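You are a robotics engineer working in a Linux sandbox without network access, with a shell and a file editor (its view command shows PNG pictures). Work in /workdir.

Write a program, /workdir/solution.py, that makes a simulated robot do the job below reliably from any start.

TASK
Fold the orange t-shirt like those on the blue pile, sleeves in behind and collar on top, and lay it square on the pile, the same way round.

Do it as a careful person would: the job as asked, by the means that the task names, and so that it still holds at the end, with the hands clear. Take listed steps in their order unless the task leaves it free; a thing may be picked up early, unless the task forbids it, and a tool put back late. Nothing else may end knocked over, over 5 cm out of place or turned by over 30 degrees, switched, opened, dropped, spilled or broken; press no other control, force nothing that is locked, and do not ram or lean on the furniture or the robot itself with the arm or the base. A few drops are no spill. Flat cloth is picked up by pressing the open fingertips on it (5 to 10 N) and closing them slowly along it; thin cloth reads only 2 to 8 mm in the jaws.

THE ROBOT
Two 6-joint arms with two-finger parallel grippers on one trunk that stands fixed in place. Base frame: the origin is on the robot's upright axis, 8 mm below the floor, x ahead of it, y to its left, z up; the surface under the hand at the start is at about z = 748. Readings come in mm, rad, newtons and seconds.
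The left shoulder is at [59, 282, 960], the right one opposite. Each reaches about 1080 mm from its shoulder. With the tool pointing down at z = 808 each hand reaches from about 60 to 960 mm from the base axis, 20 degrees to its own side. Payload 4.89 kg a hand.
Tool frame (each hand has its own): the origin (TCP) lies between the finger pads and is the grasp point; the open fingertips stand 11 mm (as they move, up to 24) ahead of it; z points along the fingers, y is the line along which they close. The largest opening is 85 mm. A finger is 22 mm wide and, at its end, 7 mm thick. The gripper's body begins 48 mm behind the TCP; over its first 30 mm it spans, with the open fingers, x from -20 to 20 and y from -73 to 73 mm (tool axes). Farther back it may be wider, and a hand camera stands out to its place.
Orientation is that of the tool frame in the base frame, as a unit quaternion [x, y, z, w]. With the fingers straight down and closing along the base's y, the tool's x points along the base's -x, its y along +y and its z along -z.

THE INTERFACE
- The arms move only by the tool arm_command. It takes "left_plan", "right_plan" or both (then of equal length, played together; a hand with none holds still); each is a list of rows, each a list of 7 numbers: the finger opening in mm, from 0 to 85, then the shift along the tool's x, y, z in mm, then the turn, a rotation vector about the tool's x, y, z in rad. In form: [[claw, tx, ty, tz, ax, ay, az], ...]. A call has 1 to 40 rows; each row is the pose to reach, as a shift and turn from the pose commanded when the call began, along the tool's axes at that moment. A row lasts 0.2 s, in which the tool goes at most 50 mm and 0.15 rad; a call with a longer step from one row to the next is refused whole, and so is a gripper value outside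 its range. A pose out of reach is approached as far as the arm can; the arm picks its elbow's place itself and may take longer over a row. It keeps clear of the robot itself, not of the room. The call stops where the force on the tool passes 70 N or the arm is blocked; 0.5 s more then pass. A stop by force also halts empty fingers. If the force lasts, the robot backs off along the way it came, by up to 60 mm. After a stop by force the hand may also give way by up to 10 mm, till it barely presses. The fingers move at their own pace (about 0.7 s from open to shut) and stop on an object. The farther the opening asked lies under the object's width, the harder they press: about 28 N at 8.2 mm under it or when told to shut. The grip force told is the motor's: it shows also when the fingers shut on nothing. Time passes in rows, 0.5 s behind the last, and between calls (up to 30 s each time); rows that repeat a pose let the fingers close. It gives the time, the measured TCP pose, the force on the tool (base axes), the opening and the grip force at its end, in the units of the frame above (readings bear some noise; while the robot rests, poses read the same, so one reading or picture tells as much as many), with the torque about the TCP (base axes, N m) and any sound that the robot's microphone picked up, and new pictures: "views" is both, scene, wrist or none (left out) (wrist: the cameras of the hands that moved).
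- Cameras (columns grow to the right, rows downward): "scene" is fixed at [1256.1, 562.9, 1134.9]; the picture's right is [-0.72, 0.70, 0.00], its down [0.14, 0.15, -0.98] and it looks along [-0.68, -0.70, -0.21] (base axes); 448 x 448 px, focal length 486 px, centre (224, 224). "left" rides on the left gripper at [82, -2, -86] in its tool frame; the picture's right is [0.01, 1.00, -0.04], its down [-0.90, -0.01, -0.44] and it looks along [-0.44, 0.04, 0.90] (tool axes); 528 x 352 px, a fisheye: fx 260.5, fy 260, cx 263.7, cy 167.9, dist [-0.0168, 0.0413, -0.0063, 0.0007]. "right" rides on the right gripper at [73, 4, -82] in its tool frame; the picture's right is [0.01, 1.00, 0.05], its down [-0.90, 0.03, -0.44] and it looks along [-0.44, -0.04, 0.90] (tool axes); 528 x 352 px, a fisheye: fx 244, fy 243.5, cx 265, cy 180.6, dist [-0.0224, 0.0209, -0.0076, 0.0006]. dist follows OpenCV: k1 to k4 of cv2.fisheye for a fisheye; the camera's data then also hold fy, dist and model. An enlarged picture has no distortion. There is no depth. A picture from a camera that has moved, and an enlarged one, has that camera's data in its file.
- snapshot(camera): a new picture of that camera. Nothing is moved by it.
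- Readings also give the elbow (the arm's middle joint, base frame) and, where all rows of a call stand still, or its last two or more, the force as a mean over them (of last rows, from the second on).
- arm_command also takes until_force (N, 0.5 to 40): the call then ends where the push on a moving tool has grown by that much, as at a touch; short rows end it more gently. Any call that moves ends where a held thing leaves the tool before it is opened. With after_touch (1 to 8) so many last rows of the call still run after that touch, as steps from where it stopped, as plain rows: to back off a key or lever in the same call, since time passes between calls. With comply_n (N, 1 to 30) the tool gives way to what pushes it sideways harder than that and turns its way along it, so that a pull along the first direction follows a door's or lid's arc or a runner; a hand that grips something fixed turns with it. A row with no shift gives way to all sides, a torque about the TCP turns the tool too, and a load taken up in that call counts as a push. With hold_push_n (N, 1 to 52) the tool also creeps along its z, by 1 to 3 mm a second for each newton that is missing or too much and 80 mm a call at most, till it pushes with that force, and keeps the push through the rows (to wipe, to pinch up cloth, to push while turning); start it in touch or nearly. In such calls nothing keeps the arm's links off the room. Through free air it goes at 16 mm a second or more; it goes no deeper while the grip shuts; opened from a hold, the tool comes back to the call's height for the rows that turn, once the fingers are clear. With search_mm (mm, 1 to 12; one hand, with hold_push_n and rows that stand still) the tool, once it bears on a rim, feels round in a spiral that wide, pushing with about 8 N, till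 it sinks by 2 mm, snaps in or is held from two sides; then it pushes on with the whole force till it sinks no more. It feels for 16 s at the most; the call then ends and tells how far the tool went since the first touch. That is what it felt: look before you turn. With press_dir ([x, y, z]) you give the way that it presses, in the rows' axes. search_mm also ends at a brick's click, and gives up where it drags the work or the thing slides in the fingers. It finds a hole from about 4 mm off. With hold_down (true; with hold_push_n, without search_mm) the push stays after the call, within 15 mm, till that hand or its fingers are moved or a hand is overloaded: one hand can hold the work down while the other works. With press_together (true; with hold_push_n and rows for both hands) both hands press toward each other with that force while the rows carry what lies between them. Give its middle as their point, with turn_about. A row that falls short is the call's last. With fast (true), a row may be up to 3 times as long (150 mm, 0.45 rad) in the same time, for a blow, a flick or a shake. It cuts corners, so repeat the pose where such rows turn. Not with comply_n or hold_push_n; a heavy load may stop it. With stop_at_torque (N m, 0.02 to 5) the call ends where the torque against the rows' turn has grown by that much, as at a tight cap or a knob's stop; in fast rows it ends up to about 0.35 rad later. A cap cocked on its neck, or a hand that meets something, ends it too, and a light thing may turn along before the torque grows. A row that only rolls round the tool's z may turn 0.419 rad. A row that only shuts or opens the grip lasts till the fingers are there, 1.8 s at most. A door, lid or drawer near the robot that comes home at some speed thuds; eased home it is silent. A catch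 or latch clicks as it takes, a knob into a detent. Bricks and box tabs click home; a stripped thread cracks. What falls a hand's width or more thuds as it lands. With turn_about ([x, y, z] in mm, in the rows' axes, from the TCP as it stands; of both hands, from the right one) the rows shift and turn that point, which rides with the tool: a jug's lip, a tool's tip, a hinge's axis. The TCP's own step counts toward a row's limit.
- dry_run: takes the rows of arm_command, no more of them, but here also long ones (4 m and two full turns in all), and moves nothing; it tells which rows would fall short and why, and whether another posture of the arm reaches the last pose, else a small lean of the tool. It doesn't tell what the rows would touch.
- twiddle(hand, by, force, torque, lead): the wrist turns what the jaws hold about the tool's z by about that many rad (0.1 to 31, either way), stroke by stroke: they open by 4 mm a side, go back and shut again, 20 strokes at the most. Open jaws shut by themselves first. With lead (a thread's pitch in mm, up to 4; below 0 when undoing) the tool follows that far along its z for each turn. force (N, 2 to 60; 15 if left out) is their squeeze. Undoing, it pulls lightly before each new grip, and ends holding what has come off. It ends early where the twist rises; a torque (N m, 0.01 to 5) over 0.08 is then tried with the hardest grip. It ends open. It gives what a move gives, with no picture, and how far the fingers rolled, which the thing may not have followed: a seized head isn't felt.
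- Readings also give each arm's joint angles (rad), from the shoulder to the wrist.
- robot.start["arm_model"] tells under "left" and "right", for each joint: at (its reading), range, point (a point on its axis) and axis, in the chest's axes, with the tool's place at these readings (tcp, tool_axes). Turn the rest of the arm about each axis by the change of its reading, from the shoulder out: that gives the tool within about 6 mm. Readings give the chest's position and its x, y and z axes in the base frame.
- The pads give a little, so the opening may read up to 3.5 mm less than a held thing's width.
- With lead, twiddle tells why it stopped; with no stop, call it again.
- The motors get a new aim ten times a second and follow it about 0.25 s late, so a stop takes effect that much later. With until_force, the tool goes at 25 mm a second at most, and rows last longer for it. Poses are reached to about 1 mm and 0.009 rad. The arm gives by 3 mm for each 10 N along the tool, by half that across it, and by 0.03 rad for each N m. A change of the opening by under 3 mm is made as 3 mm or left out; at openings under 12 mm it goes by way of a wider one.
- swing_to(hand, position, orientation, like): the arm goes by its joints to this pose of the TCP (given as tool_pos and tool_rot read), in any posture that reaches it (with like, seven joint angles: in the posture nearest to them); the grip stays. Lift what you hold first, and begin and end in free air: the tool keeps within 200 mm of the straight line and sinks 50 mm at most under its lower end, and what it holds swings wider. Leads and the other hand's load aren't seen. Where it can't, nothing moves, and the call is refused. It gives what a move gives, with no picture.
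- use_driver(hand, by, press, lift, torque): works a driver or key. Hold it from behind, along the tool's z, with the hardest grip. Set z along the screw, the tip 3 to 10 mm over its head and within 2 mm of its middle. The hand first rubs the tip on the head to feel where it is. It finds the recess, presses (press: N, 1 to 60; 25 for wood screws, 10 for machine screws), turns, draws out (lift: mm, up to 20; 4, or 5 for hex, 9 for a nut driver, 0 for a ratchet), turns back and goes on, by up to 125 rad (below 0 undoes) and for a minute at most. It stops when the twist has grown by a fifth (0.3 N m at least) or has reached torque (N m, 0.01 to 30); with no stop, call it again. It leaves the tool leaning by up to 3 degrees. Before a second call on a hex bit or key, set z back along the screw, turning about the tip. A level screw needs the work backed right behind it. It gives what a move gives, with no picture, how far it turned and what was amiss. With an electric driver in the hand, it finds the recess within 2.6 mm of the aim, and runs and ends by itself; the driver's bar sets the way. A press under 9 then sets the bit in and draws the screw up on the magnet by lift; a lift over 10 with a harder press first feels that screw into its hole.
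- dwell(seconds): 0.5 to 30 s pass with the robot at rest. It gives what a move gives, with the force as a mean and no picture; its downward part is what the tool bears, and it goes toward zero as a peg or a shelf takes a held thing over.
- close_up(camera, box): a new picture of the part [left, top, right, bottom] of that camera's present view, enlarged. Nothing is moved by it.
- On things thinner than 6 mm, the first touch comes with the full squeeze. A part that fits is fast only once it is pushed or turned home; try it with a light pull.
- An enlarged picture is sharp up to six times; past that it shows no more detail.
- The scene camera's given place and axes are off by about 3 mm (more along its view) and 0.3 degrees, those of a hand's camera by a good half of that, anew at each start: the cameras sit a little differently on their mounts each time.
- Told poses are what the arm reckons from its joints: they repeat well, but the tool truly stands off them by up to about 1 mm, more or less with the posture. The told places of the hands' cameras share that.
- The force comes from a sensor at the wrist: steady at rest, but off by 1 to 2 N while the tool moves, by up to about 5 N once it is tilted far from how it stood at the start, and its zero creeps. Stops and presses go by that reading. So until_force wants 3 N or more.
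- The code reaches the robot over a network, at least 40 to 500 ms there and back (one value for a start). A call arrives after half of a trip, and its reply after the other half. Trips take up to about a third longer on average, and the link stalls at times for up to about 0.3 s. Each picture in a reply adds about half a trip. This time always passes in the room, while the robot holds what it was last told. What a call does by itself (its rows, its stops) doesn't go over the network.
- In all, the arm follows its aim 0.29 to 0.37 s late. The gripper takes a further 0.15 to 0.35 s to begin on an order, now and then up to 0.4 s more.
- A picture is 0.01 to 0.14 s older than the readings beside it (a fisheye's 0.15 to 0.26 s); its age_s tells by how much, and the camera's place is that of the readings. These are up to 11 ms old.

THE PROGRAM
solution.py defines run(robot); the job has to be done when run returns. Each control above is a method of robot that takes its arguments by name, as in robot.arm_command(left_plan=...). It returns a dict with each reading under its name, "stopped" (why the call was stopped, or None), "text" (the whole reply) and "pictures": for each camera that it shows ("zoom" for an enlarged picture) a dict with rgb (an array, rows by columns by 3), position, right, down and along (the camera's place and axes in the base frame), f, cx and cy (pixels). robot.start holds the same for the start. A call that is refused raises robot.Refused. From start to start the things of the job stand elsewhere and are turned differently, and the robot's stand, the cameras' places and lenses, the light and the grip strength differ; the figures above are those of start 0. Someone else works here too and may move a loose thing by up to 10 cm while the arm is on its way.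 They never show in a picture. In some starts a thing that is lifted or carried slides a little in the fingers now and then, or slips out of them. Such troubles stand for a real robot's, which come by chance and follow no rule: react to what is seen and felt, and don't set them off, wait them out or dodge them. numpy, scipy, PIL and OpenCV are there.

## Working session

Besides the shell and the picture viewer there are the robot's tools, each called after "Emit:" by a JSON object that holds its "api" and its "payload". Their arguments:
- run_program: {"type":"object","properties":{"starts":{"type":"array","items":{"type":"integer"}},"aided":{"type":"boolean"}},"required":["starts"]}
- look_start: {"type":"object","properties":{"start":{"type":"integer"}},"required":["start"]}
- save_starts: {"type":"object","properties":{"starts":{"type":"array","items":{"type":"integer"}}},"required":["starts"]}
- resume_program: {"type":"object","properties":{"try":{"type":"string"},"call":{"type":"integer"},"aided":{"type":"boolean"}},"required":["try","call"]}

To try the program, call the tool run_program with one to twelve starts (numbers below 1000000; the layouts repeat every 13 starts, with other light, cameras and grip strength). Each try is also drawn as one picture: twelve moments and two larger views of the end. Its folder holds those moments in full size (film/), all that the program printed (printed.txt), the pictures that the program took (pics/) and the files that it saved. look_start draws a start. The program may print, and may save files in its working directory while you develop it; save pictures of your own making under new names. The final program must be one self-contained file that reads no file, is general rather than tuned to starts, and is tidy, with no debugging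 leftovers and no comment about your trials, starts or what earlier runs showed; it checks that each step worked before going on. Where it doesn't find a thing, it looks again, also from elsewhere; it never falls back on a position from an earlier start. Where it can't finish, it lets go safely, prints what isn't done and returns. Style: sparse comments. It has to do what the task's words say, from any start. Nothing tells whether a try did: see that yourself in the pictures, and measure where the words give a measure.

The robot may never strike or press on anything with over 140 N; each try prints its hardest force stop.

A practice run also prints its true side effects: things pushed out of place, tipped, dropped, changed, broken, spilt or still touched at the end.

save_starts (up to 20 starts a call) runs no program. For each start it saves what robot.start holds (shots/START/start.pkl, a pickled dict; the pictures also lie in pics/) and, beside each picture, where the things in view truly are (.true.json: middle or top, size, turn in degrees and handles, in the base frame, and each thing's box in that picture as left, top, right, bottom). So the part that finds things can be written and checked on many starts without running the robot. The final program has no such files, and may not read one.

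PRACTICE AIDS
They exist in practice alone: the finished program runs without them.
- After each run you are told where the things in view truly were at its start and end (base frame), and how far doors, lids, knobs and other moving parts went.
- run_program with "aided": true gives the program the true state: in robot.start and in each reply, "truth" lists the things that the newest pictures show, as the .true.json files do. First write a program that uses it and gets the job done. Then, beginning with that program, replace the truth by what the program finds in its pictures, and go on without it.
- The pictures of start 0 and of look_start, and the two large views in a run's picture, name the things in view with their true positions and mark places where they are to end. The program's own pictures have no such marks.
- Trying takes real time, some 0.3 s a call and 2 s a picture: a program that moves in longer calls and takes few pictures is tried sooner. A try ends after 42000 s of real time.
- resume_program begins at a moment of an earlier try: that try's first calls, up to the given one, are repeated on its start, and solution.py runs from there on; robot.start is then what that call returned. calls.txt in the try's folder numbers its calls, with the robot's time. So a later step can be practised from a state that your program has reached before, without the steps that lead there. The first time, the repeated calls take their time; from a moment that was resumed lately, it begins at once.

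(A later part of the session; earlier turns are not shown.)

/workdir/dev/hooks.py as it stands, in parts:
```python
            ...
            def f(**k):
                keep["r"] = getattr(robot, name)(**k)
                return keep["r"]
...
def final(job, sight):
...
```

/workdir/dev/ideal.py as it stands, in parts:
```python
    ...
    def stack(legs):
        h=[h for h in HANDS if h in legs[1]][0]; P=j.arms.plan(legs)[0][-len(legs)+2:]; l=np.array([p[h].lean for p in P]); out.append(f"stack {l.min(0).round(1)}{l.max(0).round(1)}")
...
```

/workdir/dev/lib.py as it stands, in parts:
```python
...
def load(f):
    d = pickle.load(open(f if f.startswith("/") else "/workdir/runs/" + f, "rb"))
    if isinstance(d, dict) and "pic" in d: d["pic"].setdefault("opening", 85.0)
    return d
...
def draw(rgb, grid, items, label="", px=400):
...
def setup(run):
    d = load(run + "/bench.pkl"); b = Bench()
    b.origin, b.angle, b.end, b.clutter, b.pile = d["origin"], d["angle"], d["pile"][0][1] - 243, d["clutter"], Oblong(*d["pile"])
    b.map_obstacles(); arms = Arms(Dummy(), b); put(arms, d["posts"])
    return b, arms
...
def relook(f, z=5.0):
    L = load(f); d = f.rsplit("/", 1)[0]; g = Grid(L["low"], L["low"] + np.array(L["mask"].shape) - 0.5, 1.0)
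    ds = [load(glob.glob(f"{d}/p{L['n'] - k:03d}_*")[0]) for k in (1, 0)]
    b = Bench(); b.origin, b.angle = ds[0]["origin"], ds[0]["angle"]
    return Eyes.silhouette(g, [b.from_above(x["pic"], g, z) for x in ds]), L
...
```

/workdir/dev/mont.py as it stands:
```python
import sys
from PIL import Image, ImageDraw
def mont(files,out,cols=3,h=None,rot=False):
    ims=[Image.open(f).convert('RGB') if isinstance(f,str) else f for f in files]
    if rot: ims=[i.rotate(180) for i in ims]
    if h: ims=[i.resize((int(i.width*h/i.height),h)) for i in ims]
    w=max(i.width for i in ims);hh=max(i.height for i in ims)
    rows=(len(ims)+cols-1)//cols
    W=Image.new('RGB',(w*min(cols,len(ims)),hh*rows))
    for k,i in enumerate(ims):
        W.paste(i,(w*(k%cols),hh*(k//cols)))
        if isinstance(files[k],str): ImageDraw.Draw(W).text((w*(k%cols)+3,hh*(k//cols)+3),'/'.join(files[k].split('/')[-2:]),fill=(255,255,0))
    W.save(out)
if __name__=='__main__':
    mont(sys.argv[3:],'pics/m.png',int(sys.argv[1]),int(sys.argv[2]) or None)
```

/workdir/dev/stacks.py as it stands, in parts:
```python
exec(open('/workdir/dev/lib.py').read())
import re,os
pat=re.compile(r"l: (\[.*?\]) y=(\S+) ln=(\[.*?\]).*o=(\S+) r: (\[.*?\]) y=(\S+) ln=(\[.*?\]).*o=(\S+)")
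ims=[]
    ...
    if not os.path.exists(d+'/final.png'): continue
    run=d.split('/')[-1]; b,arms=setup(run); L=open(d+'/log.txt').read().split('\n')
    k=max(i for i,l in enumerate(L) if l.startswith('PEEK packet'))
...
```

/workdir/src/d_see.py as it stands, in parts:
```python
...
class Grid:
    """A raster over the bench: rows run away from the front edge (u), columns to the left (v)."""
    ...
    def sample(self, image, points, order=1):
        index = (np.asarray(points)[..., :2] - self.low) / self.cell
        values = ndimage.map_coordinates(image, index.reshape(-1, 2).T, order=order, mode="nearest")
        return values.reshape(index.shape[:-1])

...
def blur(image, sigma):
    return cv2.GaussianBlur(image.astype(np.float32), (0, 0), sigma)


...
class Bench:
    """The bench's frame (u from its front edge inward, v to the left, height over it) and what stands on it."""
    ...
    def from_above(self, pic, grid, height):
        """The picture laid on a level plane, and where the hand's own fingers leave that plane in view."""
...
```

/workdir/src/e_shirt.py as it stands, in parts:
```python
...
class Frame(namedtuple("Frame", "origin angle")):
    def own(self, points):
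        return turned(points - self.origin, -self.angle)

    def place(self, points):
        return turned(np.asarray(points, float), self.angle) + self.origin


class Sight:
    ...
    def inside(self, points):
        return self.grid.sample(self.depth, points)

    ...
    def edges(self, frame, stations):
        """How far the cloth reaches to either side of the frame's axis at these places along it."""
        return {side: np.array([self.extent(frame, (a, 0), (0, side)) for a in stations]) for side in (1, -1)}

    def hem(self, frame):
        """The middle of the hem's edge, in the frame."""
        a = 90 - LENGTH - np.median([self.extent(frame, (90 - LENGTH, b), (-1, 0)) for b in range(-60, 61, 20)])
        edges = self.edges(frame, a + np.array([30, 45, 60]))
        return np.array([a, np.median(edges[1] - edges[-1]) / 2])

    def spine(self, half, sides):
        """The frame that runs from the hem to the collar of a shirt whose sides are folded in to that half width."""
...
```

View /workdir/pics/m.png

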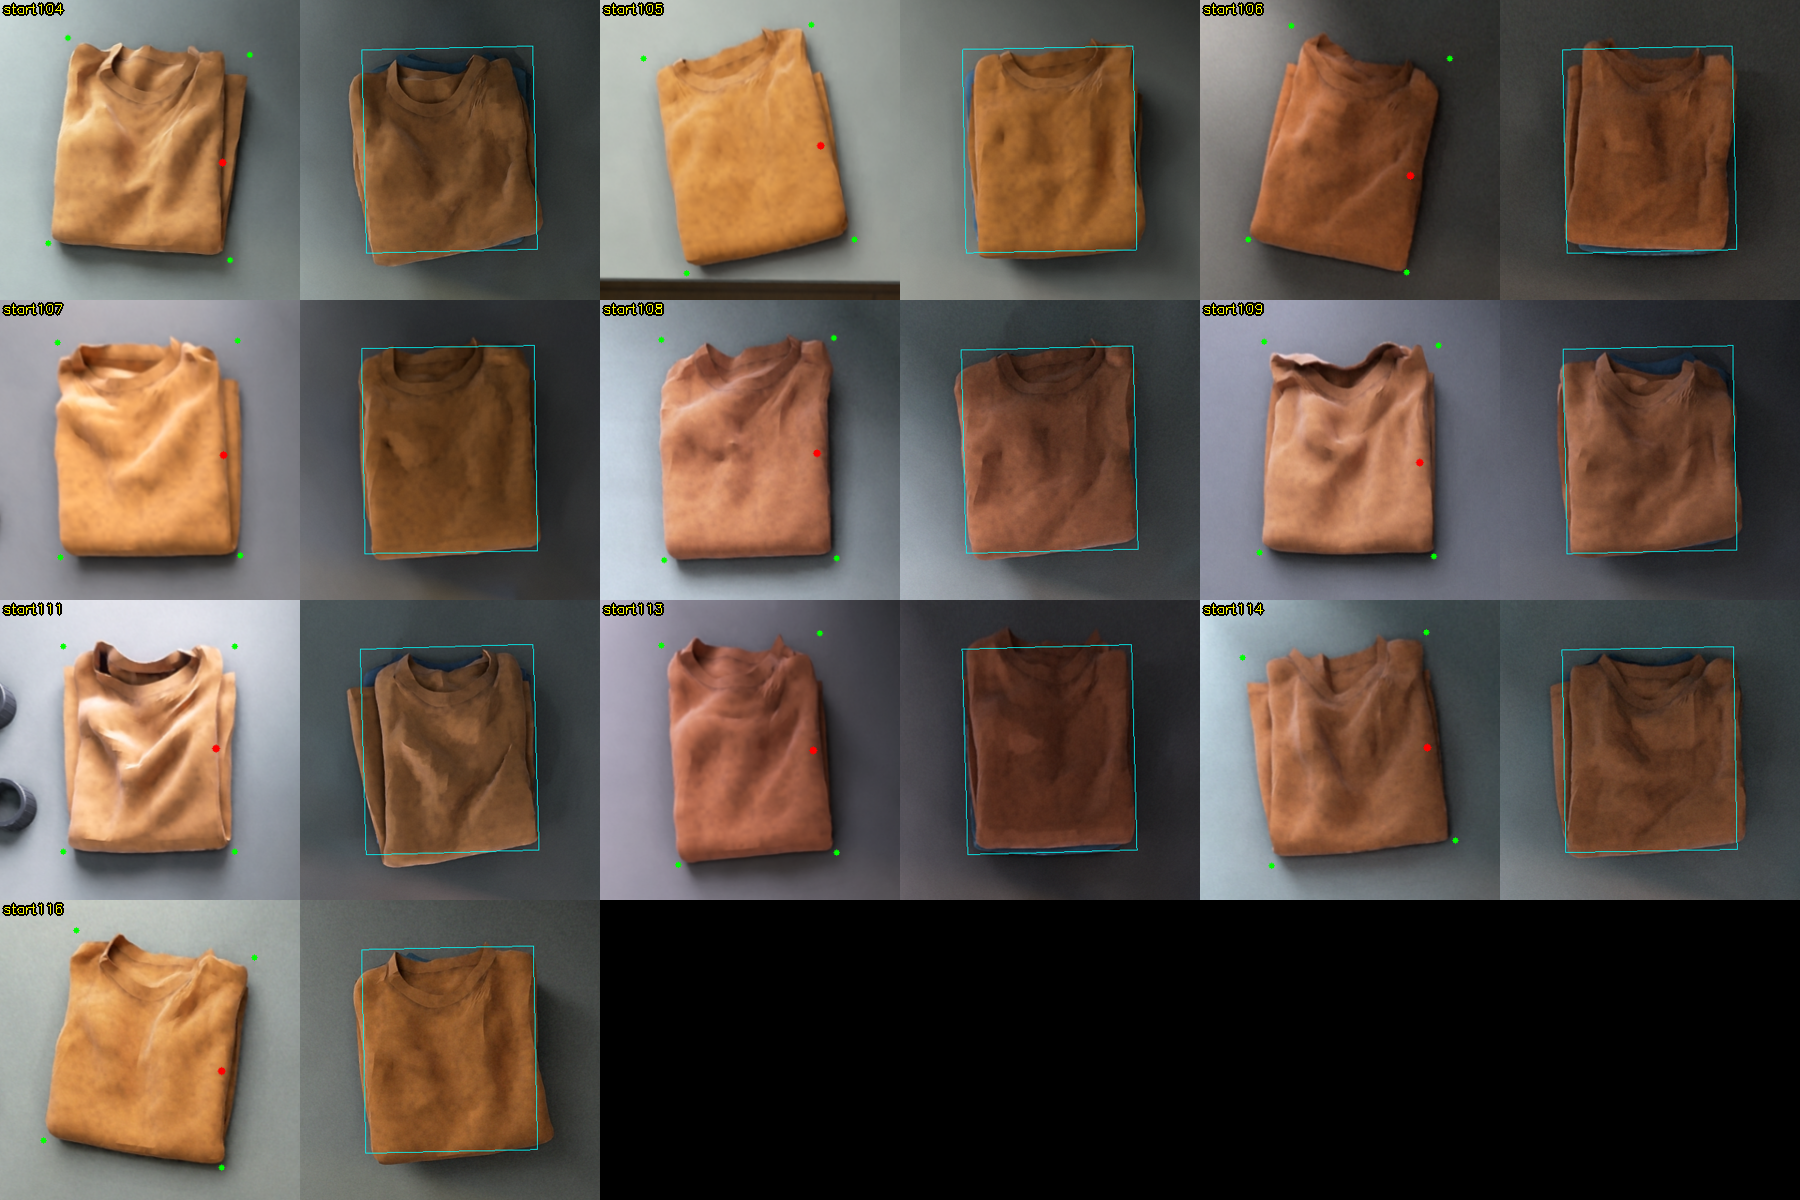

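```bash
cd /workdir; cat > dev/halves.py <<'E'
exec(open('/workdir/dev/lib.py').read())
import re,os
pat=re.compile(r"l: (\[.*?\]) y=(\S+) ln=(\[.*?\]).*o=(\S+) r: (\[.*?\]) y=(\S+) ln=(\[.*?\]).*o=(\S+)")
ims=[]
for d in sorted(glob.glob('/workdir/runs/'+sys.argv[1])):
    run=d.split('/')[-1]; L=open(d+'/log.txt').read().split('\n')
    ks=[i for i,l in enumerate(L) if l.startswith('MARK half')]
    if not ks: continue
    k=ks[-1]; b,arms=setup(run); half=b.pile.size[1]/2-2
    n0=int([l for l in L[:k] if l.startswith('LOOK')][-1].split()[1]); nx=[l for l in L[k:] if l.startswith('LOOK')]
    if not nx: continue
    n1=int(nx[0].split()[1])
    s0,L0=relook(f'{d}/look{n0:03d}.pkl',8.0); s1,L1=relook(f'{d}/look{n1:03d}.pkl',12.0)
    fr=s0.spine(half,[1,-1]); hem=s0.hem(fr)
    M=[[eval(x) for x in pat.search(l).groups()] for l in L[k+1:k+12] if pat.search(l)]
    rel=next(m for m in M[3:] if m[3]>15)
    e=s0.edges(fr,[-75,-150,-240,-320,-400])
    tr=(fr.own(L1['truth'][:2,:2])-fr.own(L0['truth'][:2,:2])).mean(0).round() if L0['truth'] is not None else ''
    P=lambda m:fr.own(np.array([m[0][:2],m[4][:2]]))
    print(run[9:],f'h{half:.0f} L',e[1].astype(int),'R',e[-1].astype(int),'hem',hem.round(),'grip',P(M[0]).round().tolist(),'rel',P(rel).round().tolist(),'hem moved',tr,[l[11:] for l in L[k:] if l.startswith('MARK drift')],'ln',M[0][2],M[0][6],rel[2],rel[6])
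    g=Grid(s0.middle-240,s0.middle+240,1.0); im=np.stack([s0.grid.sample(s0.views[1][0][...,c],g.points) for c in range(3)],-1)
    ims.append(draw(im,g,[(fr.place(P(M[0])),(255,0,0),5)],run[4:],300))
    g=Grid(s1.middle-160,s1.middle+160,1.0); im=np.stack([s1.grid.sample(s1.views[1][0][...,c],g.points) for c in range(3)],-1)
    ims.append(draw(im,g,[(fr.place(P(rel)),(255,0,0),4)],'',300))
W=Image.new('RGB',(1800,300*((len(ims)+5)//6)))
for k,i in enumerate(ims): W.paste(i,(300*(k%6),300*(k//6)))
W.save('/workdir/pics/m.png')
E
python3 dev/halves.py '035*' | sed 's/\.0\b//g; s/\. /  /g; s/\.\]/]/g; s/, /,/g; s/  */ /g'
```

```text
104 h90 L [83 84 87 91 95] R [88 89 90 93 96] hem [-436 -0] grip [[-35,-73],[-28,68]] rel [[-187,-56],[-193,84]] hem moved [234 25] ['[-28 16]'] ln [0.15,-0] [0.15,-0] [0.56,-0.22] [0,0]
105 h89 L [82 81 82 86 87] R [80 79 83 88 87] hem [-440 0] grip [[-32,-64],[-28,67]] rel [[-162,-54],[-166,77]] hem moved [258 16] ['[-12 11]'] ln [0.15,0.02] [0.15,0.02] [0.38,0.08] [0,0]
106 h89 L [94 91 90 89 83] R [64 69 74 80 83] hem [-444 0] grip [[-28,-49],[-30,79]] rel [[-218,-41],[-216,86]] hem moved [216 19] ['[-15 14]'] ln [0.15,-0.03] [0.15,-0.03] [0,0] [0.39,-0.01]
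107 h90 L [96 94 94 95 90] R [80 82 87 88 88] hem [-436 1] grip [[-38,-64],[-31,81]] rel [[-251,-65],[-258,80]] hem moved [157 13] ['[-21 4]'] ln [0.15,0] [0.15,0] [0,0] [0.37,0.11]
108 h90 L [85 78 79 79 79] R [98 96 88 83 78] hem [-432 0] grip [[-39,-83],[-28,69]] rel [[-247,-68],[-258,84]] hem moved [163 13] ['[-21 10]'] ln [0.15,-0.01] [0.15,-0.01] [0.46,-0.21] [0,0]
109 h90 L [87 84 87 88 89] R [92 92 91 92 89] hem [-438 -0] grip [[-38,-77],[-29,71]] rel [[-274,-72],[-283,76]] hem moved [145 5] ['[-27 4]'] ln [0.15,-0] [0.15,-0] [0.48,-0.12] [0,0]
111 h91 L [74 75 78 84 86] R [88 86 90 88 91] hem [-434 -2] grip [[-39,-72],[-28,59]] rel [[-250,-56],[-262,75]] hem moved [158 -6] ['[-23 14]'] ln [0.15,-0] [0.15,-0] [0,0] [0.36,0.14]
113 h89 L [85 84 84 85 83] R [73 75 80 83 84] hem [-444 -0] grip [[-34,-57],[-28,70]] rel [[-216,-43],[-221,84]] hem moved [206 21] ['[-18 18]'] ln [0.15,-0.01] [0.15,-0.01] [0,0] [0.5,-0.02]
114 h90 L [92 92 93 91 97] R [90 92 95 96 96] hem [-432 0] grip [[-31,-74],[-28,77]] rel [[-240,-66],[-243,85]] hem moved [181 11] ['[-22 8]'] ln [0.15,0.02] [0.15,0.02] [0.48,-0.15] [0,0]
116 h90 L [100 96 94 93 90] R [89 89 93 93 89] hem [-440 0] grip [[-45,-73],[-31,85]] rel [[-248,-63],[-263,95]] hem moved [160 10] ['[-21 13]'] ln [0.15,-0.02] [0.15,-0.02] [0.49,-0.11] [0,0]
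```

View /workdir/pics/m.png

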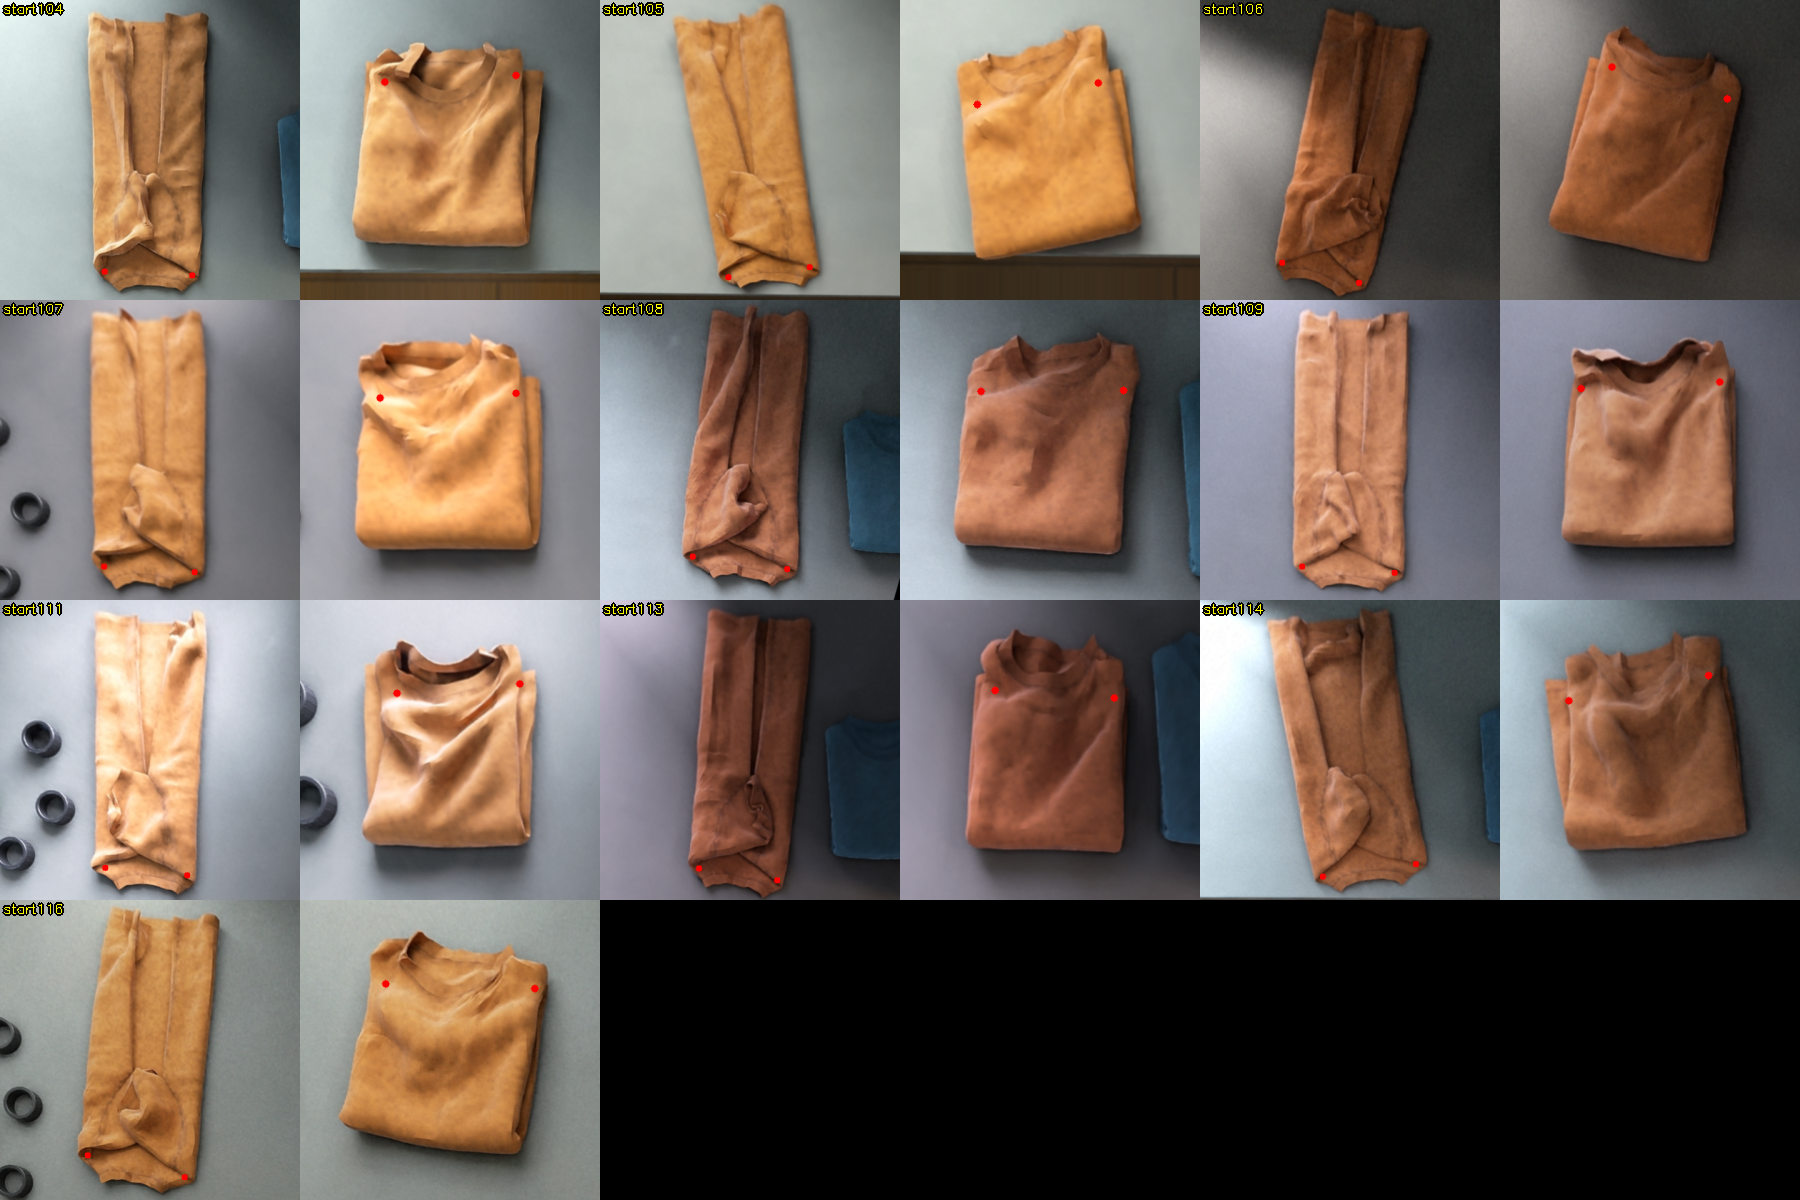

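```bash
cd /workdir; cat > dev/stereo.py <<'E'
exec(open('/workdir/dev/lib.py').read())
import os
def heights(f,size=150):
    L=load(f); d=f.rsplit('/',1)[0]; ds=[load(glob.glob(f"{d}/p{L['n']-k:03d}_*")[0]) for k in (1,0)]
    b=Bench(); b.origin,b.angle=ds[0]['origin'],ds[0]['angle']; s,_=relook(f,12.0)
    g=Grid(s.middle-size,s.middle+size-0.1,1.0); zs=np.arange(-4,60,1.5); C=[]
    for z in zs:
        v=[np.log(b.from_above(x['pic'],g,z)[0].sum(-1)+30) for x in ds]; v=[blur(x,1.2)-blur(x,5) for x in v]
        C.append(blur(blur(v[0]*v[1],5)/np.sqrt(blur(v[0]**2,5)*blur(v[1]**2,5)+1e-12),3))
    H=ndimage.median_filter(zs[np.argmax(C,0)],9); m=s.inside(g.points)>5
    return g,H,m,b.from_above(ds[1]['pic'],g,20.)[0],L
if __name__=='__main__':
    ims=[]
    for d in sorted(glob.glob('/workdir/runs/'+sys.argv[1])):
        if not os.path.exists(d+'/final.png'): continue
        g,H,m,rgb,L=heights(sorted(glob.glob(d+'/look*.pkl'))[int(sys.argv[2])],int(sys.argv[3]))
        im=cv2.applyColorMap(np.clip(H*255/45,0,255).astype(np.uint8),cv2.COLORMAP_JET)[...,::-1]*m[...,None]
        ims.append(draw(im*0.8+rgb*0.2,g,[],f"{d[-8:]} top {L['top'] or 0:.0f}\n{np.percentile(H[m],[10,50,90,99]).round()}",280))
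    W=Image.new('RGB',(1400,280*((len(ims)+4)//5)))
    for k,i in enumerate(ims): W.paste(i,(280*(k%5),280*(k//5)))
    W.save('/workdir/pics/m.png')
E
python3 dev/stereo.py '035*' -1 150 && echo ok
```

```text
ok
```

View /workdir/pics/m.png

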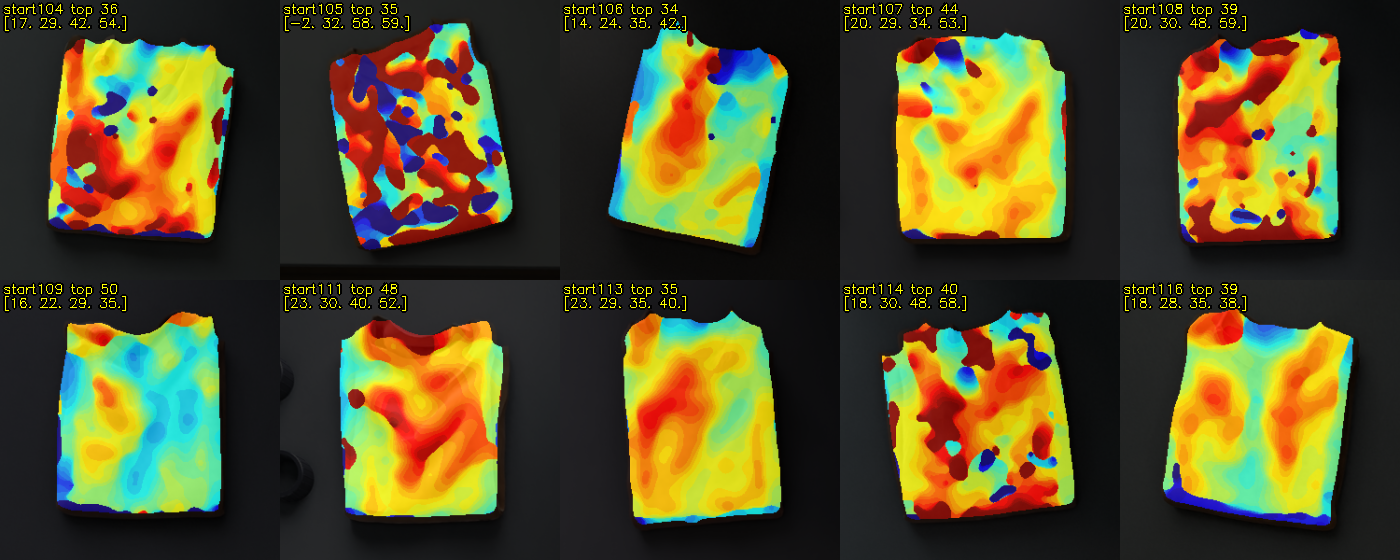

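```bash
cd /workdir; cat dev/looks.py; python3 dev/looks.py 4 400 '035_start106,035_start111,035_start113' 3 7 && echo ok
```

```text
# usage: looks.py cols px 'runpat' [first last]  -> pics/m.png  (each look: picture, outline, fit, truth, marks)
exec(open("/workdir/dev/lib.py").read())
import os
def get(f):
    L = pickle.load(open(f, "rb")); d = os.path.dirname(f)
    grid = Grid(L["low"], L["low"] + np.array(L["mask"].shape) - 0.5, 1.0)
    return L, Sight(grid, L["mask"]), [load(glob.glob(f"{d}/p{L['n'] - k:03d}_*")[0]) for k in (0, 1, 2)]
def tile(f, px, extra=None):
    L, s, ds = get(f)
    b = Bench(); b.origin, b.angle = ds[0]["origin"], ds[0]["angle"]
    c = (s.outline.max(0) + s.outline.min(0)) / 2; r = max(np.ptp(s.outline, axis=0).max() / 2 + 30, 170)
    g = Grid(c - r, c + r, 1.0)
    rgb, seen = b.from_above(ds[0]["pic"], g, 5.0)
    rgb = np.where(seen[..., None], rgb, b.from_above(ds[2]["pic"], g, 5.0)[0])
    items = [(s.outline[::2], (255, 0, 255), 1)]
    label = f"{f.split('/')[-2]} {L['n']} t={L['t']:.0f} A={s.area / 1000:.0f} c={c.round().astype(int).tolist()}"
    m = f.replace("look", "mark")
    if extra:
        it, tx = extra(L, s, f); items += it; label += "\n" + tx
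    elif os.path.exists(m):
        it, tx = pickle.load(open(m, "rb")); items += it; label += "\n" + tx
    if L["truth"] is not None: items.append((L["truth"], (0, 0, 255), 4, "HhSsN"))
    return draw(rgb, g, items, label, px)
if __name__ == "__main__":
    fs = []
    sl = slice(*[None if a == "-" else int(a) for a in sys.argv[4:6]]) if len(sys.argv) > 4 else slice(None)
    for pat in sys.argv[3].split(","):
        for d in sorted(glob.glob("/workdir/runs/" + pat), key=lambda d: int(d.split("start")[-1])):
            fs += sorted(glob.glob(d + "/look*.pkl"))[sl]
    mont([tile(f, int(sys.argv[2])) for f in fs], "/workdir/pics/m.png", int(sys.argv[1]))
ok
```

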